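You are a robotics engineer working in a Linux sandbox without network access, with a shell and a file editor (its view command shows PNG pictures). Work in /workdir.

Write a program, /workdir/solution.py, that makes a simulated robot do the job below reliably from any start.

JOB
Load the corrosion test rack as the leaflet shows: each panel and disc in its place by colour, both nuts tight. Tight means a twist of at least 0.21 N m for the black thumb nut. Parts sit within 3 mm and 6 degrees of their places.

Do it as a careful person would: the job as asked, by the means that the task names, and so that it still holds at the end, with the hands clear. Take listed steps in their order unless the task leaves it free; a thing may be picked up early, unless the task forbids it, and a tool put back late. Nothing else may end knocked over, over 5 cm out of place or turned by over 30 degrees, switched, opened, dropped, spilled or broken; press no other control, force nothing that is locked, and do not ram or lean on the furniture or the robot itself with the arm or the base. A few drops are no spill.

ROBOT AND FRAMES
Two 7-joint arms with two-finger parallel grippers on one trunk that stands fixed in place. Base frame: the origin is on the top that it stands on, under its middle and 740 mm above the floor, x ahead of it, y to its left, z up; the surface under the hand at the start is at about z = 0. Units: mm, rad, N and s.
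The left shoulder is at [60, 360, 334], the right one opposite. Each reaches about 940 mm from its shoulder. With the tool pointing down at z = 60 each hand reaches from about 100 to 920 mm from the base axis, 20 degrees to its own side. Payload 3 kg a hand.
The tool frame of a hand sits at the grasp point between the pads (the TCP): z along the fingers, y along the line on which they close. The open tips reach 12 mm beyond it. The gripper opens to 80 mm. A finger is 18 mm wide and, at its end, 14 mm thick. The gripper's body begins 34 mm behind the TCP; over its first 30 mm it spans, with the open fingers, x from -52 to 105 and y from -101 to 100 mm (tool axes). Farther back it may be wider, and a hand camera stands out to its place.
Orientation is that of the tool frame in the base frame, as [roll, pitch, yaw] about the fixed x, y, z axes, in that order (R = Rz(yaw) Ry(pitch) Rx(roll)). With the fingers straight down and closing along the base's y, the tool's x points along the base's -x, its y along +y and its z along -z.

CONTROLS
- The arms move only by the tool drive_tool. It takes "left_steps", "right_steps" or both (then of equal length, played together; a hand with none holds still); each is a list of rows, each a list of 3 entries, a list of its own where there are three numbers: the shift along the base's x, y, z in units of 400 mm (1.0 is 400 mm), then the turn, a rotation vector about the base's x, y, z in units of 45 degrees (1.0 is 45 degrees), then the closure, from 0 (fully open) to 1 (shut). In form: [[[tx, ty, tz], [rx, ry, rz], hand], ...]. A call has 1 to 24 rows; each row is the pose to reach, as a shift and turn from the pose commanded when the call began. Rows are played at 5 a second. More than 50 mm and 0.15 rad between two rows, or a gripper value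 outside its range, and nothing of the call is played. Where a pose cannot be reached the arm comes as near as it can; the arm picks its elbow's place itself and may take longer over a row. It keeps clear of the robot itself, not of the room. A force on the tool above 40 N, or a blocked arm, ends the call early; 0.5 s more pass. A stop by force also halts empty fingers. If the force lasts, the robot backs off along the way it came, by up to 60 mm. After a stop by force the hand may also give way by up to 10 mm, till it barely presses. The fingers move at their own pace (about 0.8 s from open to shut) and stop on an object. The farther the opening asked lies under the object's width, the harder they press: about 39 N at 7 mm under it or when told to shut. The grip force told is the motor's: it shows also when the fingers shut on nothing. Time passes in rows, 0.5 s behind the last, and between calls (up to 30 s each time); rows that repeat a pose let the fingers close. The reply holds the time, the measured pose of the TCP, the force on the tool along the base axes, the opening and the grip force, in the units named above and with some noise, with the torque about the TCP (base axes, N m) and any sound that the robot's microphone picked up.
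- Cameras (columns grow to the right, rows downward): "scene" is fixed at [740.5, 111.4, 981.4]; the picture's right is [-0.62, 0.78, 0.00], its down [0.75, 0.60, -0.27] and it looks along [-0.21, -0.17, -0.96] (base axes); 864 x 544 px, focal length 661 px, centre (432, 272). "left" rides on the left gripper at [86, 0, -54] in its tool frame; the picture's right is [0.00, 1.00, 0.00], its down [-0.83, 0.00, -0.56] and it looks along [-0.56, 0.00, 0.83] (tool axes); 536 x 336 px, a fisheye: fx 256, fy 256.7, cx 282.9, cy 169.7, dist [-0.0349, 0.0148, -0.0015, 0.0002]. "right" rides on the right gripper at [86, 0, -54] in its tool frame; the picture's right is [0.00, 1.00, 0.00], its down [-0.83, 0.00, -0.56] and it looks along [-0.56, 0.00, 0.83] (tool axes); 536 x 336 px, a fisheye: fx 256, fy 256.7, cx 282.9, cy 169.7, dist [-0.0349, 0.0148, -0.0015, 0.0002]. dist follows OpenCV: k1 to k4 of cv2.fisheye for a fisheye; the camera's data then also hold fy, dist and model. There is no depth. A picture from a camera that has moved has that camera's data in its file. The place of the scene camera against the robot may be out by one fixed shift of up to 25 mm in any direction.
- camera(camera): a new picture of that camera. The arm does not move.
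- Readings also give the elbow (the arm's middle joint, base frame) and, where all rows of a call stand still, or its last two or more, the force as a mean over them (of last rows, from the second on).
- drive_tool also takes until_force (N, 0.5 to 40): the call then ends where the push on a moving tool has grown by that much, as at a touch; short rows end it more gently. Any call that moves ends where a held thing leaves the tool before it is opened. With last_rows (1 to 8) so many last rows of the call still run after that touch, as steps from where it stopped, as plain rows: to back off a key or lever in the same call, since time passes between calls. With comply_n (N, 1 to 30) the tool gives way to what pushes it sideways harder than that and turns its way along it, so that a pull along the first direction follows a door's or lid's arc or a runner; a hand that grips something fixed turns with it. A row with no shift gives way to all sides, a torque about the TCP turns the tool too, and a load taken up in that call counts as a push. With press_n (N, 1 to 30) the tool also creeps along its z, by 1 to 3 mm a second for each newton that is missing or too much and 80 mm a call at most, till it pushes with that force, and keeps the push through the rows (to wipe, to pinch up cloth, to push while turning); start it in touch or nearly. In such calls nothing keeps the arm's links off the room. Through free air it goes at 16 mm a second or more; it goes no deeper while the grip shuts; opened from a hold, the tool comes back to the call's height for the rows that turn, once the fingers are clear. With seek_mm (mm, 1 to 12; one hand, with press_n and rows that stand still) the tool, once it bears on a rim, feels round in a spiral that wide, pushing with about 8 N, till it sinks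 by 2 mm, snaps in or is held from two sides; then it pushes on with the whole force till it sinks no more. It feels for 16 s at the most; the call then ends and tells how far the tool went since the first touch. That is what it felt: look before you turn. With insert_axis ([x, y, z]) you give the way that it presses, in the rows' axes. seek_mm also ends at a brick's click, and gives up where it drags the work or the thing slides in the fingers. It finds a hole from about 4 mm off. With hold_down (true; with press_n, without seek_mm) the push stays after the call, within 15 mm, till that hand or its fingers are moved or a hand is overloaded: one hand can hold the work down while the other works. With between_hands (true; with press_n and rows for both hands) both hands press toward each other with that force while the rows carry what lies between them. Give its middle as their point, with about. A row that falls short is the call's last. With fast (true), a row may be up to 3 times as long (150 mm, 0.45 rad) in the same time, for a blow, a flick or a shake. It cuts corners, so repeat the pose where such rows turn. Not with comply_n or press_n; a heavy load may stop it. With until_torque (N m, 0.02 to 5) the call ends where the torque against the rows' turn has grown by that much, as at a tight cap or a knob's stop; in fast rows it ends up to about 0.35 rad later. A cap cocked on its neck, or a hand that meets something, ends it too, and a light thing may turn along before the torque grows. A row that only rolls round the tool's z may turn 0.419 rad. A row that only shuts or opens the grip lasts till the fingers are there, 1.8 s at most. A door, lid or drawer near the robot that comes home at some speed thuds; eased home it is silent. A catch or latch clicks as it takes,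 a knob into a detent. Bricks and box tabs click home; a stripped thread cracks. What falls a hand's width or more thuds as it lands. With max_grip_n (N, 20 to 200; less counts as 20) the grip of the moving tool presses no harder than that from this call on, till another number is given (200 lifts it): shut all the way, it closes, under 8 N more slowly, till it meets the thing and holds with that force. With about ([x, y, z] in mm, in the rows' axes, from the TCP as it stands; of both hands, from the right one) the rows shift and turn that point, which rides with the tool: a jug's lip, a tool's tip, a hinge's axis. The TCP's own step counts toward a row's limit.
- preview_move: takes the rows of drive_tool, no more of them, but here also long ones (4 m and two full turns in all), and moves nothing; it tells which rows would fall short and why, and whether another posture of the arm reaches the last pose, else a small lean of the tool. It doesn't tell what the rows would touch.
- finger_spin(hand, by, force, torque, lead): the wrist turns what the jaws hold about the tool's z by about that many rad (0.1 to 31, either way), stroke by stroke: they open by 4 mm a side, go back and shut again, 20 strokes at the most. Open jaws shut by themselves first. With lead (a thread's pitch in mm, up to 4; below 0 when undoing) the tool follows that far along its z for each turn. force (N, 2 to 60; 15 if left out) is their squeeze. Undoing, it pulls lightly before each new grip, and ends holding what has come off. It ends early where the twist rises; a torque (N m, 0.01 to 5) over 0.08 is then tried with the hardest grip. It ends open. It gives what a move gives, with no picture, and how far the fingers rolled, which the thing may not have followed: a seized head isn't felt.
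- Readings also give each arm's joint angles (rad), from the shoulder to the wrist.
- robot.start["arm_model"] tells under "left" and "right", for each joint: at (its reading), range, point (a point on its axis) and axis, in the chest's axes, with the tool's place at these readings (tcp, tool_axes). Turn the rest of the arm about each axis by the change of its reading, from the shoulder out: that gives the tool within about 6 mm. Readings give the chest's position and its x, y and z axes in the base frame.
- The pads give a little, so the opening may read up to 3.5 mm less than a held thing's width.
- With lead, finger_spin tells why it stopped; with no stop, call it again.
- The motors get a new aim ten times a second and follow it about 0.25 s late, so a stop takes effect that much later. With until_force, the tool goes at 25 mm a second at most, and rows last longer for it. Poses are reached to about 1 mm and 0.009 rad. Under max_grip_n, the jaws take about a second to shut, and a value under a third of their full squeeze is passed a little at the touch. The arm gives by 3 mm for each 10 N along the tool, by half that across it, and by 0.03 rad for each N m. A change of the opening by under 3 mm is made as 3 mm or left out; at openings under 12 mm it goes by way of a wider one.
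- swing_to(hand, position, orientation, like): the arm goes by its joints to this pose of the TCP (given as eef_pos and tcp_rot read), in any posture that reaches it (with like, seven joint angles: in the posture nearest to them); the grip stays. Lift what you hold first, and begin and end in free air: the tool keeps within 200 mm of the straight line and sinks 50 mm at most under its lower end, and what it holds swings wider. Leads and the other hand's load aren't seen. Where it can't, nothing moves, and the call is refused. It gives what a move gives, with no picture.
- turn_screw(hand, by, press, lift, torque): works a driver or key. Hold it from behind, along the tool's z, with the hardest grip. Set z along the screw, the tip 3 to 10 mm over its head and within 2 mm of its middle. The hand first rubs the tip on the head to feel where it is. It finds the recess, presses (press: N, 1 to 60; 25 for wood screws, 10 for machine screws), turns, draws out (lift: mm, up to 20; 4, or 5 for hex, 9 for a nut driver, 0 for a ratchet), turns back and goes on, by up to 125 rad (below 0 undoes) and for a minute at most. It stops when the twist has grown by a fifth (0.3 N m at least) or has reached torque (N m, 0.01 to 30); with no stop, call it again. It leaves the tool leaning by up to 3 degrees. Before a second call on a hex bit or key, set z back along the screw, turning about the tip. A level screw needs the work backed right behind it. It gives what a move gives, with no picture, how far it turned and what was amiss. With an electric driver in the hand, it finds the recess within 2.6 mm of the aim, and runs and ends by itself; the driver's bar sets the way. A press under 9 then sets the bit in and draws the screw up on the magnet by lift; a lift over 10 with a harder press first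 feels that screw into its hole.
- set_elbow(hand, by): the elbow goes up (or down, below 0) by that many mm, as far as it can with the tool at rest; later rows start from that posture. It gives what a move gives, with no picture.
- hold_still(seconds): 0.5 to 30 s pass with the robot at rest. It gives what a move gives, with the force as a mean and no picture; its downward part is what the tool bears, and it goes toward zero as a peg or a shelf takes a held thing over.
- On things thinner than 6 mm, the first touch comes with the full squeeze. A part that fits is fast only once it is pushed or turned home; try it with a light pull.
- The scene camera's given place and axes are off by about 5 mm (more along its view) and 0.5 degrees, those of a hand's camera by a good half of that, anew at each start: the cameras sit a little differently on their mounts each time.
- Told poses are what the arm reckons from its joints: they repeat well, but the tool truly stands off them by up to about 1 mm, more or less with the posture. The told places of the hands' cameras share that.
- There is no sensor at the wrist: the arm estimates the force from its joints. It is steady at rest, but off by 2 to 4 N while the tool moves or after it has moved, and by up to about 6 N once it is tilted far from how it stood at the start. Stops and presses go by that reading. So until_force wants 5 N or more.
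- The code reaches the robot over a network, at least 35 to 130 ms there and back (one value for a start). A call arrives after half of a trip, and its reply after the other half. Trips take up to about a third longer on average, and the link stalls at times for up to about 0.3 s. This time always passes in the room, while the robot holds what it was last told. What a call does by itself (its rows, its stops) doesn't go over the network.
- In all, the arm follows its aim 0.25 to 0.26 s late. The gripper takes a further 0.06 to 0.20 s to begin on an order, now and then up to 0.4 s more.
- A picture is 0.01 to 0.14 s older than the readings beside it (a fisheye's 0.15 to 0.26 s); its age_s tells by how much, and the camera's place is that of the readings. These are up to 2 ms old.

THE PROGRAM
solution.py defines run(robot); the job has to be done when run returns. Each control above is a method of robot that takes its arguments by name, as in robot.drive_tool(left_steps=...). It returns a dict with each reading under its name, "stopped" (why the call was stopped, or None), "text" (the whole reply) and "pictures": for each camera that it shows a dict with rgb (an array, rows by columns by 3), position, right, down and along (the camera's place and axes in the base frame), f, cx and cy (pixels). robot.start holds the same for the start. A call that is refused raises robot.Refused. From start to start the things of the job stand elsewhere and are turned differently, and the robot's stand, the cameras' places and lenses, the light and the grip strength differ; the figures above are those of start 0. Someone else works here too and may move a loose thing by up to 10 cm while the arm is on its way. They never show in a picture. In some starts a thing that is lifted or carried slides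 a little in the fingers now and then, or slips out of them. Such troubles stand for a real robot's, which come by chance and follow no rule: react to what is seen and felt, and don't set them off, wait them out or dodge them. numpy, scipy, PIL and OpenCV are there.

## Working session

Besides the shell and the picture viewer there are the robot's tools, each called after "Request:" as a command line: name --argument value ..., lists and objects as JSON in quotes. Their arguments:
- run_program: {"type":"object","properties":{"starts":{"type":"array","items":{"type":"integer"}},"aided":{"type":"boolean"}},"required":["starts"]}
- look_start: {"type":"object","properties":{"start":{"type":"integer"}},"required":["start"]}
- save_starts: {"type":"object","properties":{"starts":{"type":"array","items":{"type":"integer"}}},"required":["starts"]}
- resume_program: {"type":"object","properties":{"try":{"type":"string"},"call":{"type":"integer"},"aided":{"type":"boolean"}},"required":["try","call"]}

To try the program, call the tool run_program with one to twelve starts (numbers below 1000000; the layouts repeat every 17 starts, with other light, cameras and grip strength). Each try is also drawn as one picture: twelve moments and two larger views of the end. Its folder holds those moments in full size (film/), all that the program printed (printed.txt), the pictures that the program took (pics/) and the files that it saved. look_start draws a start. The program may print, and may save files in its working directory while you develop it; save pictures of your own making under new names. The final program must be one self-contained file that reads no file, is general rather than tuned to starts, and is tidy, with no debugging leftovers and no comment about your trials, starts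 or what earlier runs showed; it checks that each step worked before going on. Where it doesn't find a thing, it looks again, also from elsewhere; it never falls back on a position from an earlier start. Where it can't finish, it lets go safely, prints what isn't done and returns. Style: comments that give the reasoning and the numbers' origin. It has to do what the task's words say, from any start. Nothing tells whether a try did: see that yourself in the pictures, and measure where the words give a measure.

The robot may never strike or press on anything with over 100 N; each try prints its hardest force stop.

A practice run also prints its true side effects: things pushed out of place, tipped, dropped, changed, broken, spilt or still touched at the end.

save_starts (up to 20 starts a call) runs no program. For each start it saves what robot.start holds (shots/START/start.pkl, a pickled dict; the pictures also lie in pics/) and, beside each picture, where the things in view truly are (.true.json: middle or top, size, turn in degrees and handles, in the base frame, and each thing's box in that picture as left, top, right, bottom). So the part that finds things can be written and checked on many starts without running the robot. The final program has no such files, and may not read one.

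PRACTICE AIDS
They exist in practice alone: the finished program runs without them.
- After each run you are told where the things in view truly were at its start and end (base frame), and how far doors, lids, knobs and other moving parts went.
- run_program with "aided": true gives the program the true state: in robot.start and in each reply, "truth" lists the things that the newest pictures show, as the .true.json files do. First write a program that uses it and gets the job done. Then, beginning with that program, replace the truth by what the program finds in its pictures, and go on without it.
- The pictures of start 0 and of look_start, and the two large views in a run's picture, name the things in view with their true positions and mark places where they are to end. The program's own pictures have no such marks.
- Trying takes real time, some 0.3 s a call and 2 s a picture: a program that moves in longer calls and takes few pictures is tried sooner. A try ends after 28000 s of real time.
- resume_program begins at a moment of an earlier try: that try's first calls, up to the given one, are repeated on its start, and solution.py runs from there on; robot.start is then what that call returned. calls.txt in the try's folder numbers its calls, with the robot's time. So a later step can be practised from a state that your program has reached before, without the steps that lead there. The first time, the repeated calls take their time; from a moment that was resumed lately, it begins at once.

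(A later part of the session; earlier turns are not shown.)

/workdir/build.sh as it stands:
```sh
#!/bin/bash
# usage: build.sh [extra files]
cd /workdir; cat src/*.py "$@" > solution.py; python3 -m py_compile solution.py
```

Request:
run_program --starts '[134,145,146,147,148,149,150,151,152,153,154,162]'

```text
start 134: the program ran to its end; ended at 1584 s after 744 calls; force stops 0; side effects: none; picture: runs/041_start134/film.png
truly, at the start (base frame, mm): steel disc middle [465.0, -446.0, 20.0], turned 90.0 degrees; nylon spacer middle [591.0, -344.0, 16.0], turned -157.0 degrees; copper disc middle [390.0, -512.0, 20.0], turned 90.0 degrees; nylon spacer middle [678.0, -364.0, 9.0], turned 84.0 degrees; brass disc middle [390.0, -380.0, 20.0], turned 90.0 degrees; nylon spacer middle [612.0, -587.0, 8.0], turned -48.0 degrees; steel disc middle [465.0, -512.0, 20.0], turned 90.0 degrees; nylon spacer middle [370.0, -637.0, 8.0], turned 69.0 degrees; copper disc middle [465.0, -380.0, 20.0], turned 90.0 degrees; nylon spacer middle [446.0, -645.0, 8.0], turned 131.0 degrees; brass disc middle [390.0, -446.0, 20.0], turned 90.0 degrees; nylon spacer middle [679.0, -513.0, 8.0], turned -13.0 degrees; red scribed panel middle [385.0, 100.0, 48.0], turned 90.0 degrees; white scribed panel middle [460.0, 15.0, 48.0], turned 90.0 degrees; blue scribed panel middle [385.0, 15.0, 48.0], turned 90.0 degrees; green scribed panel middle [460.0, 100.0, 48.0], turned 90.0 degrees
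truly, at the end (base frame, mm): steel disc middle [499.0, -286.0, 40.0], turned 171.0 degrees; nylon spacer middle [499.0, -285.0, 93.0], turned -54.0 degrees; copper disc middle [499.0, -202.0, 40.0], turned 165.0 degrees; nylon spacer middle [499.0, -203.0, 93.0], turned 127.0 degrees; brass disc middle [499.0, -202.0, 82.0], turned 104.0 degrees; steel disc middle [499.0, -203.0, 61.0], turned 166.0 degrees; copper disc middle [499.0, -286.0, 82.0], turned 119.0 degrees; brass disc middle [499.0, -285.0, 61.0], turned 167.0 degrees; red scribed panel middle [410.0, -287.0, 69.0], turned 90.0 degrees; white scribed panel middle [410.0, -223.0, 69.0], turned 90.0 degrees; blue scribed panel middle [410.0, -159.0, 69.0], turned 90.0 degrees; green scribed panel middle [411.0, -95.0, 69.0], turned 90.0 degrees; collector tube middle [500.0, -105.0, 71.0], turned -23.0 degrees; fog funnel middle [499.0, -106.0, 124.0], turned 34.0 degrees; black thumb nut middle [499.0, -285.0, 109.0], turned -124.0 degrees; black thumb nut middle [499.0, -202.0, 109.0], turned 143.0 degrees
Trying again: the white spacer is no longer where it was.
The black nut on stud 1 is tight: it withstands 0.27 N m.
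The black nut on stud 2 is tight: it withstands 0.27 N m.
All parts are seen in their places.

start 145: the program ran to its end; ended at 1320 s after 621 calls; force stops 0; side effects: none; picture: runs/041_start145/film.png
truly, at the start (base frame, mm): steel disc middle [573.0, -199.0, 20.0], turned 135.0 degrees; nylon spacer middle [710.0, -146.0, 16.0], turned 44.0 degrees; copper disc middle [567.0, -298.0, 20.0], turned 135.0 degrees; nylon spacer middle [761.0, -212.0, 8.0], turned 77.0 degrees; brass disc middle [474.0, -205.0, 20.0], turned 135.0 degrees; nylon spacer middle [745.0, -118.0, 16.0], turned 79.0 degrees; steel disc middle [620.0, -245.0, 20.0], turned 135.0 degrees; nylon spacer middle [569.0, -371.0, 8.0], turned -25.0 degrees; copper disc middle [527.0, -152.0, 20.0], turned 135.0 degrees; nylon spacer middle [705.0, -199.0, 16.0], turned 48.0 degrees; brass disc middle [520.0, -252.0, 20.0], turned 135.0 degrees; nylon spacer middle [673.0, -295.0, 8.0], turned 8.0 degrees; red scribed panel middle [131.0, 131.0, 48.0], turned 135.0 degrees; white scribed panel middle [244.0, 124.0, 48.0], turned 135.0 degrees; blue scribed panel middle [191.0, 71.0, 48.0], turned 135.0 degrees; green scribed panel middle [184.0, 184.0, 48.0], turned 135.0 degrees
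truly, at the end (base frame, mm): steel disc middle [484.0, -60.0, 40.0], turned 180.0 degrees; nylon spacer middle [425.0, -2.0, 93.0], turned 111.0 degrees; copper disc middle [425.0, -2.0, 40.0], turned -164.0 degrees; nylon spacer middle [425.0, -1.0, 72.0], turned 163.0 degrees; brass disc middle [425.0, -2.0, 82.0], turned 179.0 degrees; nylon spacer middle [485.0, -60.0, 93.0], turned 140.0 degrees; steel disc middle [425.0, -1.0, 61.0], turned -150.0 degrees; nylon spacer middle [484.0, -60.0, 51.0], turned -29.0 degrees; copper disc middle [485.0, -59.0, 82.0], turned 134.0 degrees; nylon spacer middle [484.0, -59.0, 72.0], turned 101.0 degrees; brass disc middle [484.0, -60.0, 61.0], turned 180.0 degrees; nylon spacer middle [425.0, -2.0, 51.0], turned 103.0 degrees; red scribed panel middle [422.0, -124.0, 69.0], turned 135.0 degrees; white scribed panel middle [377.0, -79.0, 69.0], turned 135.0 degrees; blue scribed panel middle [331.0, -34.0, 69.0], turned 135.0 degrees; green scribed panel middle [286.0, 11.0, 69.0], turned 135.0 degrees
The black nut on stud 1 is tight: it withstands 0.36 N m.
The black nut on stud 2 is tight: it withstands 0.38 N m.
All parts are seen in their places.

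start 146: the program ran to its end; ended at 764 s after 314 calls; force stops 0; side effects: none; picture: runs/041_start146/film.png
truly, at the start (base frame, mm): steel disc middle [465.0, -346.0, 20.0], turned 90.0 degrees; nylon spacer middle [551.0, -517.0, 8.0], turned -84.0 degrees; copper disc middle [390.0, -412.0, 20.0], turned 90.0 degrees; nylon spacer middle [653.0, -223.0, 16.0], turned -92.0 degrees; brass disc middle [390.0, -280.0, 20.0], turned 90.0 degrees; nylon spacer middle [659.0, -332.0, 16.0], turned 156.0 degrees; steel disc middle [465.0, -412.0, 20.0], turned 90.0 degrees; nylon spacer middle [617.0, -221.0, 16.0], turned -98.0 degrees; copper disc middle [465.0, -280.0, 20.0], turned 90.0 degrees; nylon spacer middle [504.0, -530.0, 8.0], turned 150.0 degrees; brass disc middle [390.0, -346.0, 20.0], turned 90.0 degrees; nylon spacer middle [655.0, -399.0, 16.0], turned 68.0 degrees; red scribed panel middle [385.0, 200.0, 48.0], turned 90.0 degrees; white scribed panel middle [460.0, 115.0, 48.0], turned 90.0 degrees; blue scribed panel middle [385.0, 115.0, 48.0], turned 90.0 degrees; green scribed panel middle [460.0, 200.0, 48.0], turned 90.0 degrees
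truly, at the end (base frame, mm): steel disc middle [465.0, -346.0, 20.0], turned 90.0 degrees; nylon spacer middle [551.0, -517.0, 8.0], turned -84.0 degrees; copper disc middle [390.0, -412.0, 20.0], turned 90.0 degrees; nylon spacer middle [653.0, -223.0, 16.0], turned -92.0 degrees; brass disc middle [390.0, -280.0, 20.0], turned 90.0 degrees; nylon spacer middle [659.0, -332.0, 16.0], turned 156.0 degrees; steel disc middle [465.0, -412.0, 20.0], turned 90.0 degrees; nylon spacer middle [617.0, -221.0, 16.0], turned -98.0 degrees; copper disc middle [465.0, -280.0, 20.0], turned 90.0 degrees; nylon spacer middle [504.0, -530.0, 8.0], turned 150.0 degrees; brass disc middle [390.0, -346.0, 20.0], turned 90.0 degrees; nylon spacer middle [655.0, -399.0, 16.0], turned 68.0 degrees; red scribed panel middle [410.0, -185.0, 69.0], turned 90.0 degrees; white scribed panel middle [410.0, -122.0, 69.0], turned 90.0 degrees; blue scribed panel middle [385.0, 115.0, 48.0], turned 90.0 degrees; green scribed panel middle [460.0, 200.0, 48.0], turned 90.0 degrees
Trying again: the white panel in slot 2 isn't home.
Stopped: no white panel is to be found. Not done: white panel in slot 2, blue panel in slot 3, green panel in slot 4, steel disc on stud 1, copper disc on stud 2, white spacer on stud 1, white spacer on stud 2, brass disc on stud 1, steel disc on stud 2, white spacer on stud 1, white spacer on stud 2, copper disc on stud 1, brass disc on stud 2, white spacer on stud 1, white spacer on stud 2, black nut on stud 1, black nut on stud 2, tube in the socket, funnel on the tube.

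start 147: the program ran to its end; ended at 1146 s after 615 calls; force stops 1, the hardest at 40 N; side effects: none; picture: runs/041_start147/film.png
truly, at the start (base frame, mm): steel disc middle [465.0, -246.0, 20.0], turned 90.0 degrees; nylon spacer middle [597.0, -284.0, 16.0], turned -103.0 degrees; copper disc middle [390.0, -312.0, 20.0], turned 90.0 degrees; nylon spacer middle [652.0, -212.0, 16.0], turned -40.0 degrees; brass disc middle [390.0, -180.0, 20.0], turned 90.0 degrees; nylon spacer middle [432.0, -419.0, 8.0], turned 121.0 degrees; steel disc middle [465.0, -312.0, 20.0], turned 90.0 degrees; nylon spacer middle [639.0, -396.0, 8.0], turned -154.0 degrees; copper disc middle [465.0, -180.0, 20.0], turned 90.0 degrees; nylon spacer middle [656.0, -270.0, 16.0], turned -41.0 degrees; brass disc middle [390.0, -246.0, 20.0], turned 90.0 degrees; nylon spacer middle [584.0, -404.0, 8.0], turned 91.0 degrees; red scribed panel middle [385.0, 300.0, 48.0], turned 90.0 degrees; white scribed panel middle [460.0, 215.0, 48.0], turned 90.0 degrees; blue scribed panel middle [385.0, 215.0, 48.0], turned 90.0 degrees; green scribed panel middle [460.0, 300.0, 48.0], turned 90.0 degrees
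truly, at the end (base frame, mm): steel disc middle [499.0, -1.0, 62.0], turned 172.0 degrees; nylon spacer middle [499.0, -85.0, 93.0], turned -51.0 degrees; copper disc middle [499.0, -2.0, 41.0], turned 167.0 degrees; nylon spacer middle [499.0, -2.0, 51.0], turned 31.0 degrees; brass disc middle [499.0, -1.0, 83.0], turned 150.0 degrees; nylon spacer middle [499.0, -1.0, 72.0], turned -114.0 degrees; steel disc middle [500.0, -85.0, 41.0], turned 100.0 degrees; nylon spacer middle [608.0, -34.0, 17.0], turned 64.0 degrees; copper disc middle [499.0, -85.0, 83.0], turned 118.0 degrees; nylon spacer middle [499.0, -85.0, 51.0], turned 26.0 degrees; brass disc middle [499.0, -85.0, 62.0], turned 102.0 degrees; nylon spacer middle [499.0, -84.0, 72.0], turned 172.0 degrees; red scribed panel middle [410.0, -86.0, 69.0], turned 90.0 degrees; white scribed panel middle [410.0, -22.0, 69.0], turned 90.0 degrees; blue scribed panel middle [410.0, 42.0, 69.0], turned 90.0 degrees; green scribed panel middle [410.0, 106.0, 69.0], turned -90.0 degrees
Trying again: the hand can't bring the green panel in slot 4.
Trying again: the steel disc slipped out of the fingers.
Trying again: the steel disc doesn't lie as was thought.
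Trying again: the copper disc slipped out of the fingers.
Trying again: the white spacer slipped out of the fingers.
Trying again: the brass disc slipped out of the fingers.
Trying again: the steel disc slipped out of the fingers.
Stopped: no hand can take the white spacer where it lies. Not done: white spacer on stud 2, black nut on stud 1, black nut on stud 2, tube in the socket, funnel on the tube.

start 148: the program ran to its end; ended at 1640 s after 699 calls; force stops 0; side effects: none; picture: runs/041_start148/film.png
truly, at the start (base frame, mm): steel disc middle [573.0, -199.0, 20.0], turned 135.0 degrees; nylon spacer middle [573.0, -364.0, 8.0], turned 169.0 degrees; copper disc middle [567.0, -298.0, 20.0], turned 135.0 degrees; nylon spacer middle [816.0, -154.0, 8.0], turned -87.0 degrees; brass disc middle [474.0, -205.0, 20.0], turned 135.0 degrees; nylon spacer middle [680.0, -115.0, 16.0], turned 65.0 degrees; steel disc middle [620.0, -245.0, 20.0], turned 135.0 degrees; nylon spacer middle [714.0, -308.0, 8.0], turned 72.0 degrees; copper disc middle [527.0, -152.0, 20.0], turned 135.0 degrees; nylon spacer middle [704.0, -73.0, 16.0], turned -132.0 degrees; brass disc middle [520.0, -252.0, 20.0], turned 135.0 degrees; nylon spacer middle [758.0, -181.0, 8.0], turned -71.0 degrees; red scribed panel middle [131.0, 131.0, 48.0], turned 135.0 degrees; white scribed panel middle [244.0, 124.0, 48.0], turned 135.0 degrees; blue scribed panel middle [191.0, 71.0, 48.0], turned 135.0 degrees; green scribed panel middle [184.0, 184.0, 48.0], turned 135.0 degrees
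truly, at the end (base frame, mm): steel disc middle [480.0, -64.0, 40.0], turned 178.0 degrees; nylon spacer middle [423.0, -4.0, 51.0], turned -177.0 degrees; copper disc middle [423.0, -5.0, 40.0], turned -163.0 degrees; nylon spacer middle [423.0, -5.0, 93.0], turned -93.0 degrees; brass disc middle [423.0, -5.0, 82.0], turned 179.0 degrees; nylon spacer middle [481.0, -64.0, 93.0], turned 124.0 degrees; steel disc middle [423.0, -4.0, 61.0], turned -150.0 degrees; nylon spacer middle [481.0, -64.0, 51.0], turned 138.0 degrees; copper disc middle [481.0, -64.0, 82.0], turned 132.0 degrees; nylon spacer middle [481.0, -64.0, 72.0], turned -81.0 degrees; brass disc middle [480.0, -64.0, 61.0], turned 178.0 degrees; nylon spacer middle [423.0, -4.0, 72.0], turned -71.0 degrees; red scribed panel middle [417.0, -127.0, 69.0], turned 134.0 degrees; white scribed panel middle [373.0, -81.0, 69.0], turned 134.0 degrees; blue scribed panel middle [328.0, -34.0, 69.0], turned 134.0 degrees; green scribed panel middle [284.0, 12.0, 69.0], turned 134.0 degrees
Trying again: the white spacer slipped out of the fingers.
Trying again: the white spacer slipped out of the fingers.
Trying again: the white spacer slipped out of the fingers.
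The black nut on stud 1 is tight: it withstands 0.34 N m.
The black nut on stud 2 is tight: it withstands 0.34 N m.
All parts are seen in their places.

start 149: the program ran to its end; ended at 1449 s after 650 calls; force stops 0; side effects: none; picture: runs/041_start149/film.png
truly, at the start (base frame, mm): steel disc middle [465.0, -246.0, 20.0], turned 90.0 degrees; nylon spacer middle [356.0, -130.0, 16.0], turned 93.0 degrees; copper disc middle [390.0, -312.0, 20.0], turned 90.0 degrees; nylon spacer middle [447.0, -452.0, 8.0], turned 76.0 degrees; brass disc middle [390.0, -180.0, 20.0], turned 90.0 degrees; nylon spacer middle [569.0, -159.0, 16.0], turned 92.0 degrees; steel disc middle [465.0, -312.0, 20.0], turned 90.0 degrees; nylon spacer middle [545.0, -408.0, 8.0], turned 34.0 degrees; copper disc middle [465.0, -180.0, 20.0], turned 90.0 degrees; nylon spacer middle [648.0, -189.0, 16.0], turned 159.0 degrees; brass disc middle [390.0, -246.0, 20.0], turned 90.0 degrees; nylon spacer middle [553.0, -276.0, 16.0], turned 50.0 degrees; red scribed panel middle [385.0, 300.0, 48.0], turned 90.0 degrees; white scribed panel middle [460.0, 215.0, 48.0], turned 90.0 degrees; blue scribed panel middle [385.0, 215.0, 48.0], turned 90.0 degrees; green scribed panel middle [460.0, 300.0, 48.0], turned 90.0 degrees
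truly, at the end (base frame, mm): steel disc middle [499.0, -87.0, 40.0], turned 134.0 degrees; nylon spacer middle [499.0, -87.0, 93.0], turned 18.0 degrees; copper disc middle [499.0, -4.0, 40.0], turned 165.0 degrees; brass disc middle [499.0, -3.0, 82.0], turned 165.0 degrees; nylon spacer middle [499.0, -4.0, 93.0], turned 136.0 degrees; steel disc middle [499.0, -4.0, 61.0], turned 180.0 degrees; nylon spacer middle [499.0, -3.0, 51.0], turned 141.0 degrees; copper disc middle [499.0, -86.0, 82.0], turned 119.0 degrees; nylon spacer middle [499.0, -86.0, 72.0], turned -153.0 degrees; brass disc middle [498.0, -87.0, 61.0], turned 134.0 degrees; nylon spacer middle [499.0, -3.0, 72.0], turned 119.0 degrees; red scribed panel middle [409.0, -87.0, 69.0], turned 90.0 degrees; white scribed panel middle [410.0, -23.0, 69.0], turned 90.0 degrees; blue scribed panel middle [410.0, 41.0, 69.0], turned 90.0 degrees; green scribed panel middle [410.0, 105.0, 69.0], turned 90.0 degrees; collector tube middle [499.0, 94.0, 71.0], turned -150.0 degrees
The black nut on stud 1 is tight: it withstands 0.33 N m.
The black nut on stud 2 is tight: it withstands 0.39 N m.
All parts are seen in their places.

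start 150: the program ran to its end; ended at 770 s after 434 calls; force stops 0; side effects: none; picture: runs/041_start150/film.png
truly, at the start (base frame, mm): steel disc middle [609.0, -234.0, 20.0], turned 135.0 degrees; nylon spacer middle [839.0, -225.0, 8.0], turned -126.0 degrees; copper disc middle [602.0, -334.0, 20.0], turned 135.0 degrees; nylon spacer middle [745.0, -216.0, 16.0], turned 147.0 degrees; brass disc middle [509.0, -240.0, 20.0], turned 135.0 degrees; nylon spacer middle [762.0, -305.0, 8.0], turned -60.0 degrees; steel disc middle [655.0, -281.0, 20.0], turned 135.0 degrees; nylon spacer middle [443.0, -269.0, 9.0], turned -39.0 degrees; copper disc middle [562.0, -187.0, 20.0], turned 135.0 degrees; nylon spacer middle [750.0, -355.0, 8.0], turned 95.0 degrees; brass disc middle [556.0, -287.0, 20.0], turned 135.0 degrees; nylon spacer middle [614.0, -132.0, 16.0], turned -27.0 degrees; red scribed panel middle [166.0, 95.0, 48.0], turned 135.0 degrees; white scribed panel middle [279.0, 88.0, 48.0], turned 135.0 degrees; blue scribed panel middle [226.0, 35.0, 48.0], turned 135.0 degrees; green scribed panel middle [219.0, 148.0, 48.0], turned 135.0 degrees
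truly, at the end (base frame, mm): steel disc middle [519.0, -97.0, 41.0], turned -180.0 degrees; nylon spacer middle [519.0, -97.0, 72.0], turned -34.0 degrees; copper disc middle [460.0, -38.0, 41.0], turned -169.0 degrees; nylon spacer middle [461.0, -38.0, 72.0], turned -139.0 degrees; brass disc middle [488.0, -142.0, 41.0], turned 142.0 degrees; nylon spacer middle [460.0, -38.0, 51.0], turned 8.0 degrees; steel disc middle [460.0, -38.0, 62.0], turned -131.0 degrees; nylon spacer middle [443.0, -269.0, 9.0], turned -39.0 degrees; copper disc middle [519.0, -97.0, 83.0], turned 134.0 degrees; brass disc middle [519.0, -96.0, 62.0], turned -177.0 degrees; nylon spacer middle [614.0, -132.0, 16.0], turned -27.0 degrees; red scribed panel middle [457.0, -161.0, 69.0], turned 135.0 degrees; white scribed panel middle [412.0, -116.0, 69.0], turned 135.0 degrees; blue scribed panel middle [366.0, -70.0, 69.0], turned 135.0 degrees; green scribed panel middle [321.0, -25.0, 69.0], turned 135.0 degrees; collector tube middle [325.0, 113.0, 53.0], turned 131.0 degrees
Trying again: the brass disc slipped out of the fingers.
Stopped: no hand can take the brass disc where it lies. Not done: brass disc on stud 2, white spacer on stud 1, white spacer on stud 2, black nut on stud 1, black nut on stud 2, tube in the socket, funnel on the tube.

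start 151: the program ran to its end; ended at 1388 s after 689 calls; force stops 2, the hardest at 45 N; side effects: none; picture: runs/041_start151/film.png
truly, at the start (base frame, mm): steel disc middle [465.0, -446.0, 20.0], turned 90.0 degrees; nylon spacer middle [591.0, -344.0, 16.0], turned -157.0 degrees; copper disc middle [390.0, -512.0, 20.0], turned 90.0 degrees; nylon spacer middle [678.0, -364.0, 9.0], turned 84.0 degrees; brass disc middle [390.0, -380.0, 20.0], turned 90.0 degrees; nylon spacer middle [612.0, -587.0, 8.0], turned -48.0 degrees; steel disc middle [465.0, -512.0, 20.0], turned 90.0 degrees; nylon spacer middle [370.0, -637.0, 8.0], turned 69.0 degrees; copper disc middle [465.0, -380.0, 20.0], turned 90.0 degrees; nylon spacer middle [446.0, -645.0, 8.0], turned 131.0 degrees; brass disc middle [390.0, -446.0, 20.0], turned 90.0 degrees; nylon spacer middle [679.0, -513.0, 8.0], turned -13.0 degrees; red scribed panel middle [385.0, 100.0, 48.0], turned 90.0 degrees; white scribed panel middle [460.0, 15.0, 48.0], turned 90.0 degrees; blue scribed panel middle [385.0, 15.0, 48.0], turned 90.0 degrees; green scribed panel middle [460.0, 100.0, 48.0], turned 90.0 degrees
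truly, at the end (base frame, mm): steel disc middle [500.0, -203.0, 61.0], turned 160.0 degrees; nylon spacer middle [500.0, -286.0, 93.0], turned -157.0 degrees; copper disc middle [500.0, -202.0, 40.0], turned 161.0 degrees; nylon spacer middle [501.0, -203.0, 93.0], turned 142.0 degrees; brass disc middle [500.0, -203.0, 82.0], turned 150.0 degrees; steel disc middle [500.0, -286.0, 40.0], turned 154.0 degrees; copper disc middle [500.0, -286.0, 82.0], turned 119.0 degrees; brass disc middle [500.0, -286.0, 61.0], turned 136.0 degrees; red scribed panel middle [410.0, -287.0, 69.0], turned 90.0 degrees; white scribed panel middle [411.0, -223.0, 69.0], turned 90.0 degrees; blue scribed panel middle [411.0, -159.0, 69.0], turned 90.0 degrees; green scribed panel middle [411.0, -95.0, 69.0], turned 90.0 degrees; collector tube middle [501.0, -106.0, 71.0], turned -20.0 degrees; fog funnel middle [502.0, -106.0, 124.0], turned 38.0 degrees; black thumb nut middle [500.0, -286.0, 109.0], turned -123.0 degrees; black thumb nut middle [500.0, -203.0, 109.0], turned 145.0 degrees
The black nut on stud 1 is tight: it withstands 0.29 N m.
The black nut on stud 2 is tight: it withstands 0.27 N m.
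All parts are seen in their places.

start 152: the program ran to its end; ended at 1440 s after 612 calls; force stops 0; side effects: none; picture: runs/041_start152/film.png
truly, at the start (base frame, mm): steel disc middle [609.0, -234.0, 20.0], turned 135.0 degrees; nylon spacer middle [654.0, -148.0, 16.0], turned -14.0 degrees; copper disc middle [602.0, -334.0, 20.0], turned 135.0 degrees; nylon spacer middle [412.0, -241.0, 9.0], turned -51.0 degrees; brass disc middle [509.0, -240.0, 20.0], turned 135.0 degrees; nylon spacer middle [693.0, -65.0, 16.0], turned 123.0 degrees; steel disc middle [655.0, -281.0, 20.0], turned 135.0 degrees; nylon spacer middle [713.0, -154.0, 16.0], turned 137.0 degrees; copper disc middle [562.0, -187.0, 20.0], turned 135.0 degrees; nylon spacer middle [625.0, -40.0, 16.0], turned 22.0 degrees; brass disc middle [556.0, -287.0, 20.0], turned 135.0 degrees; nylon spacer middle [787.0, -319.0, 8.0], turned -92.0 degrees; red scribed panel middle [166.0, 95.0, 48.0], turned 135.0 degrees; white scribed panel middle [279.0, 88.0, 48.0], turned 135.0 degrees; blue scribed panel middle [226.0, 35.0, 48.0], turned 135.0 degrees; green scribed panel middle [219.0, 148.0, 48.0], turned 135.0 degrees
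truly, at the end (base frame, mm): steel disc middle [519.0, -97.0, 40.0], turned 180.0 degrees; nylon spacer middle [460.0, -37.0, 72.0], turned 50.0 degrees; copper disc middle [460.0, -38.0, 40.0], turned 179.0 degrees; nylon spacer middle [460.0, -37.0, 93.0], turned -159.0 degrees; brass disc middle [460.0, -37.0, 82.0], turned 165.0 degrees; nylon spacer middle [460.0, -38.0, 51.0], turned 179.0 degrees; steel disc middle [460.0, -37.0, 61.0], turned -157.0 degrees; nylon spacer middle [519.0, -96.0, 72.0], turned -175.0 degrees; copper disc middle [519.0, -96.0, 82.0], turned 134.0 degrees; nylon spacer middle [519.0, -97.0, 93.0], turned 66.0 degrees; brass disc middle [519.0, -96.0, 61.0], turned -179.0 degrees; nylon spacer middle [519.0, -96.0, 51.0], turned -21.0 degrees; red scribed panel middle [456.0, -160.0, 69.0], turned 135.0 degrees; white scribed panel middle [411.0, -115.0, 69.0], turned 135.0 degrees; blue scribed panel middle [365.0, -69.0, 69.0], turned 135.0 degrees; green scribed panel middle [321.0, -24.0, 69.0], turned 135.0 degrees
The black nut on stud 1 is tight: it withstands 0.38 N m.
The black nut on stud 2 is tight: it withstands 0.43 N m.
All parts are seen in their places.

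start 153: the program ran to its end; ended at 1334 s after 613 calls; force stops 1, the hardest at 40 N; side effects: none; picture: runs/041_start153/film.png
truly, at the start (base frame, mm): steel disc middle [465.0, -246.0, 20.0], turned 90.0 degrees; nylon spacer middle [400.0, -402.0, 8.0], turned -45.0 degrees; copper disc middle [390.0, -312.0, 20.0], turned 90.0 degrees; nylon spacer middle [548.0, -297.0, 16.0], turned -133.0 degrees; brass disc middle [390.0, -180.0, 20.0], turned 90.0 degrees; nylon spacer middle [651.0, -318.0, 16.0], turned -135.0 degrees; steel disc middle [465.0, -312.0, 20.0], turned 90.0 degrees; nylon spacer middle [579.0, -349.0, 16.0], turned -101.0 degrees; copper disc middle [465.0, -180.0, 20.0], turned 90.0 degrees; nylon spacer middle [684.0, -247.0, 9.0], turned -86.0 degrees; brass disc middle [390.0, -246.0, 20.0], turned 90.0 degrees; nylon spacer middle [585.0, -242.0, 16.0], turned 155.0 degrees; red scribed panel middle [385.0, 300.0, 48.0], turned 90.0 degrees; white scribed panel middle [460.0, 215.0, 48.0], turned 90.0 degrees; blue scribed panel middle [385.0, 215.0, 48.0], turned 90.0 degrees; green scribed panel middle [460.0, 300.0, 48.0], turned 90.0 degrees
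truly, at the end (base frame, mm): steel disc middle [498.0, -86.0, 40.0], turned 134.0 degrees; copper disc middle [499.0, -3.0, 40.0], turned 164.0 degrees; nylon spacer middle [499.0, -3.0, 72.0], turned -40.0 degrees; brass disc middle [499.0, -3.0, 82.0], turned 148.0 degrees; steel disc middle [499.0, -3.0, 61.0], turned -177.0 degrees; nylon spacer middle [499.0, -3.0, 51.0], turned -23.0 degrees; copper disc middle [498.0, -86.0, 82.0], turned 120.0 degrees; nylon spacer middle [499.0, -3.0, 93.0], turned 23.0 degrees; brass disc middle [498.0, -85.0, 61.0], turned 134.0 degrees; nylon spacer middle [498.0, -86.0, 93.0], turned -164.0 degrees; red scribed panel middle [409.0, -86.0, 69.0], turned 89.0 degrees; white scribed panel middle [409.0, -21.0, 69.0], turned 89.0 degrees; blue scribed panel middle [410.0, 42.0, 69.0], turned 89.0 degrees; green scribed panel middle [411.0, 106.0, 69.0], turned 89.0 degrees; collector tube middle [500.0, 94.0, 71.0], turned 103.0 degrees; fog funnel middle [500.0, 94.0, 124.0], turned 29.0 degrees
The black nut on stud 1 is tight: it withstands 0.35 N m.
The black nut on stud 2 is tight: it withstands 0.48 N m.
All parts are seen in their places.

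start 154: the program ran to its end; ended at 1421 s after 631 calls; force stops 0; side effects: none; picture: runs/041_start154/film.png
truly, at the start (base frame, mm): steel disc middle [573.0, -199.0, 20.0], turned 135.0 degrees; nylon spacer middle [590.0, -350.0, 8.0], turned -154.0 degrees; copper disc middle [567.0, -298.0, 20.0], turned 135.0 degrees; nylon spacer middle [645.0, -47.0, 16.0], turned 153.0 degrees; brass disc middle [474.0, -205.0, 20.0], turned 135.0 degrees; nylon spacer middle [722.0, -305.0, 8.0], turned 141.0 degrees; steel disc middle [620.0, -245.0, 20.0], turned 135.0 degrees; nylon spacer middle [678.0, -2.0, 8.0], turned 56.0 degrees; copper disc middle [527.0, -152.0, 20.0], turned 135.0 degrees; nylon spacer middle [696.0, -59.0, 16.0], turned 111.0 degrees; brass disc middle [520.0, -252.0, 20.0], turned 135.0 degrees; nylon spacer middle [724.0, -181.0, 16.0], turned 132.0 degrees; red scribed panel middle [131.0, 131.0, 48.0], turned 135.0 degrees; white scribed panel middle [244.0, 124.0, 48.0], turned 135.0 degrees; blue scribed panel middle [191.0, 71.0, 48.0], turned 135.0 degrees; green scribed panel middle [184.0, 184.0, 48.0], turned 135.0 degrees
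truly, at the end (base frame, mm): steel disc middle [484.0, -55.0, 40.0], turned -178.0 degrees; nylon spacer middle [485.0, -55.0, 93.0], turned -171.0 degrees; copper disc middle [485.0, -55.0, 82.0], turned 45.0 degrees; nylon spacer middle [425.0, 3.0, 72.0], turned -143.0 degrees; brass disc middle [424.0, 3.0, 82.0], turned -180.0 degrees; nylon spacer middle [425.0, 3.0, 51.0], turned 159.0 degrees; steel disc middle [425.0, 3.0, 61.0], turned -149.0 degrees; nylon spacer middle [425.0, 3.0, 93.0], turned 160.0 degrees; copper disc middle [425.0, 2.0, 40.0], turned 150.0 degrees; nylon spacer middle [484.0, -56.0, 51.0], turned 137.0 degrees; brass disc middle [484.0, -55.0, 61.0], turned -180.0 degrees; nylon spacer middle [484.0, -55.0, 72.0], turned 166.0 degrees; red scribed panel middle [423.0, -120.0, 69.0], turned 136.0 degrees; white scribed panel middle [377.0, -76.0, 69.0], turned 136.0 degrees; blue scribed panel middle [331.0, -31.0, 69.0], turned 136.0 degrees; green scribed panel middle [285.0, 13.0, 69.0], turned 136.0 degrees
Trying again: the white spacer slipped out of the fingers.
Trying again: the copper disc slipped out of the fingers.
The black nut on stud 1 is tight: it withstands 0.36 N m.
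The black nut on stud 2 is tight: it withstands 0.47 N m.
All parts are seen in their places.

start 162: the program ran to its end; ended at 1398 s after 623 calls; force stops 0; side effects: none; picture: runs/041_start162/film.png
truly, at the start (base frame, mm): steel disc middle [573.0, -199.0, 20.0], turned 135.0 degrees; nylon spacer middle [710.0, -146.0, 16.0], turned 44.0 degrees; copper disc middle [567.0, -298.0, 20.0], turned 135.0 degrees; nylon spacer middle [761.0, -212.0, 8.0], turned 77.0 degrees; brass disc middle [474.0, -205.0, 20.0], turned 135.0 degrees; nylon spacer middle [745.0, -118.0, 16.0], turned 79.0 degrees; steel disc middle [620.0, -245.0, 20.0], turned 135.0 degrees; nylon spacer middle [569.0, -371.0, 8.0], turned -25.0 degrees; copper disc middle [527.0, -152.0, 20.0], turned 135.0 degrees; nylon spacer middle [705.0, -199.0, 16.0], turned 48.0 degrees; brass disc middle [520.0, -252.0, 20.0], turned 135.0 degrees; nylon spacer middle [673.0, -295.0, 8.0], turned 8.0 degrees; red scribed panel middle [131.0, 131.0, 48.0], turned 135.0 degrees; white scribed panel middle [244.0, 124.0, 48.0], turned 135.0 degrees; blue scribed panel middle [191.0, 71.0, 48.0], turned 135.0 degrees; green scribed panel middle [184.0, 184.0, 48.0], turned 135.0 degrees
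truly, at the end (base frame, mm): steel disc middle [483.0, -58.0, 40.0], turned 180.0 degrees; nylon spacer middle [424.0, 0.0, 93.0], turned 111.0 degrees; copper disc middle [424.0, 0.0, 40.0], turned -165.0 degrees; nylon spacer middle [483.0, -59.0, 93.0], turned 143.0 degrees; brass disc middle [424.0, 1.0, 82.0], turned 179.0 degrees; nylon spacer middle [424.0, 0.0, 72.0], turned 157.0 degrees; steel disc middle [424.0, 0.0, 61.0], turned -151.0 degrees; nylon spacer middle [483.0, -58.0, 51.0], turned 25.0 degrees; copper disc middle [483.0, -58.0, 82.0], turned 134.0 degrees; nylon spacer middle [483.0, -58.0, 72.0], turned 80.0 degrees; brass disc middle [483.0, -59.0, 61.0], turned 179.0 degrees; nylon spacer middle [424.0, 0.0, 51.0], turned 110.0 degrees; red scribed panel middle [421.0, -123.0, 69.0], turned 135.0 degrees; white scribed panel middle [376.0, -78.0, 69.0], turned 135.0 degrees; blue scribed panel middle [330.0, -32.0, 69.0], turned 135.0 degrees; green scribed panel middle [285.0, 12.0, 69.0], turned 135.0 degrees
Trying again: the white spacer slipped out of the fingers.
Trying again: the white spacer is no longer where it was.
The black nut on stud 1 is tight: it withstands 0.34 N m.
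The black nut on stud 2 is tight: it withstands 0.44 N m.
All parts are seen in their places.
```

```bash
cd /workdir && ./build.sh; ls runs/041_start146 | grep -v pkl; grep '>>' runs/041_start146/log.txt | sed -n '/PICKED/,$p' | cut -c1-230 | head -60
```

```text
calls.txt
film
film.png
log.txt
pics
printed.txt
solution.py
>> PICKED 0s red panel [384.1 198.9 47.6] z[0.01 -0.00 1.00] h0.8 H left stage None held [0.2 0.0 26.8] z[-0.00 -0.00 -1.00] h-89.8
>> sight [0.2 -0.8 26.8] z[-0.00 -0.00 -1.00] h-90.4 agree 0.79 0.79 0.59 True rack [465.4 -90.7 0.0] z[0.00 0.00 1.00] h-0.0 
>> LOWER red panel in slot 1 True
>> SEATED red panel in slot 1 2 [ 0.16  0.14 -0.44] [ 0.15 -0.34 -0.06] 0.73 0.73 True
>> recognise white panel [460.1 113.8 47.8] z[0.01 0.00 1.00] h0.1 H -> [460.1 114.1 47.8] z[0.01 -0.01 1.00] h0.2 0.57
>> PICKED 0s white panel [460.1 113.8 47.8] z[0.01 0.00 1.00] h0.1 H left stage None held [0.4 -0.0 27.0] z[-0.00 0.00 -1.00] h-89.9
>> sight [0.4 -0.9 27.0] z[-0.00 -0.00 -1.00] h-89.6 agree 0.75 0.75 0.60 True rack [465.9 -90.7 0.0] z[0.00 0.00 1.00] h0.1 
>> LOWER white panel in slot 2 True
>> SEATED white panel in slot 2 2 [-0.41  0.2   0.36] [ 0.56  0.45 -0.16] 0.02 0.02 True
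>> PRINT Trying again: the white panel in slot 2 isn't home.
>> SEATED white panel in slot 2 2 [-0.44  0.46  0.09] [ 0.49  0.29 -0.2 ] 0.09 0.09 True
>> lean 4s white panel [662.6 -85.8 37.8] z[-0.25 -0.90 0.36] h-14.3 0.08
>> lean 4s white panel [296.5 14.7 49.2] z[-0.14 0.50 0.85] h100.9 0.25
>> find white panel 12s 
>> lean 1s white cup [310.4 29.2 25.4] z[-0.45 -0.18 0.88] h-179.1 -0.04
>> find white cup 1s 
>> lean 1s white spacer [317.0 105.0 21.4] z[1.00 0.02 0.06] h0.4 -0.03
>> lean 1s white spacer [318.8 81.8 22.0] z[-0.75 0.02 0.66] h-179.9 -0.01
>> lean 1s white spacer [318.7 1.7 4.3] z[-0.95 0.31 -0.02] h-19.2 0.02
>> lean 1s white spacer [314.9 32.5 31.2] z[-0.78 -0.04 0.62] h179.8 -0.09
>> lean 1s white spacer [427.7 -124.0 44.4] z[-0.89 -0.01 0.46] h-180.0 -0.05
>> lean 1s white spacer [317.8 77.4 19.9] z[-0.87 0.01 0.49] h180.0 -0.02
>> find white spacer 6s 
>> lean 10s white panel [455.6 116.3 47.4] z[-0.14 -0.73 0.67] h-11.5 0.41
>> lean 8s white panel [331.1 -377.8 46.7] z[-0.09 -0.98 0.20] h-5.3 0.0
>> find white panel 25s 0.41 [456, 116, 47] t48
>> lean 4s white panel [449.5 122.2 48.6] z[-0.58 0.00 0.81] h-179.8 0.21
>> find white panel 5s 0.21 [449, 122, 49] t36
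>> inspect white panel [455.6 116.3 47.4] z[-0.14 -0.73 0.67] h-11.5 -> None
>> lean 2s white cup [581.0 315.8 19.9] z[0.87 0.10 0.49] h1.5 0.52
>> lean 2s white cup [576.8 373.2 16.7] z[0.85 0.08 0.52] h16.9 0.48
>> find white cup 4s 0.52 [581, 316, 20] t61
>> lean 1s white spacer [385.8 219.4 23.7] z[-1.00 -0.01 -0.01] h0.3 0.52
>> lean 1s white spacer [580.7 307.0 11.7] z[-0.45 0.06 0.89] h-179.9 0.26
>> lean 1s white spacer [384.5 185.2 26.0] z[-0.99 -0.00 0.14] h-180.0 0.56
>> lean 1s white spacer [658.3 -332.1 14.2] z[0.13 0.03 0.99] h0.4 0.2
>> lean 0s white spacer [266.7 -502.6 16.3] z[-0.86 -0.31 0.40] h-157.5 -0.09
>> lean 0s white spacer [255.1 -535.3 11.7] z[0.92 -0.39 0.02] h-22.6 -0.1
>> find white spacer 9s 
>> lean 4s white panel [587.1 100.9 41.1] z[0.16 -0.11 0.98] h-68.0 0.1
>> lean 6s white panel [470.1 129.0 51.7] z[0.12 0.13 0.98] h3.0 0.29
>> find white panel 14s 0.29 [470, 129, 52] t10
>> lean 4s white panel [451.8 124.5 52.1] z[-0.48 0.03 0.88] h-177.5 0.24
>> find white panel 6s 0.24 [452, 124, 52] t29
>> inspect white panel [470.1 129.0 51.7] z[0.12 0.13 0.98] h3.0 -> None
>> lean 1s white cup [578.6 376.3 13.6] z[0.99 0.10 0.08] h9.0 0.53
>> lean 1s white cup [584.4 318.4 15.1] z[0.99 0.10 0.08] h-6.4 0.49
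>> find white cup 2s 
>> lean 1s white spacer [385.7 178.0 24.7] z[-0.90 0.01 0.43] h180.0 0.6
>> lean 1s white spacer [384.5 220.0 21.9] z[-0.90 -0.01 0.43] h-180.0 0.57
>> lean 1s white spacer [604.8 -476.0 8.5] z[-1.00 0.00 -0.01] h-0.1 0.03
>> lean 1s white spacer [593.7 307.9 12.8] z[0.94 0.10 0.32] h-4.4 0.14
>> lean 1s white spacer [517.0 -471.9 14.5] z[0.31 0.87 0.38] h67.4 -0.09
>> lean 1s white spacer [509.2 -573.9 12.1] z[-0.96 0.03 0.28] h-179.6 -0.01
>> find white spacer 6s 
>> lean 6s white panel [581.3 326.0 34.4] z[0.03 -0.75 0.66] h-89.6 0.29
>> lean 10s white panel [689.2 -324.3 50.7] z[-0.43 0.16 0.89] h178.1 0.08
>> find white panel 25s 
>> lean 1s white cup [584.1 317.8 17.1] z[-1.00 -0.09 0.03] h-175.7 0.63
>> lean 1s white cup [578.4 372.7 7.7] z[0.99 0.11 -0.01] h-161.0 0.64
```

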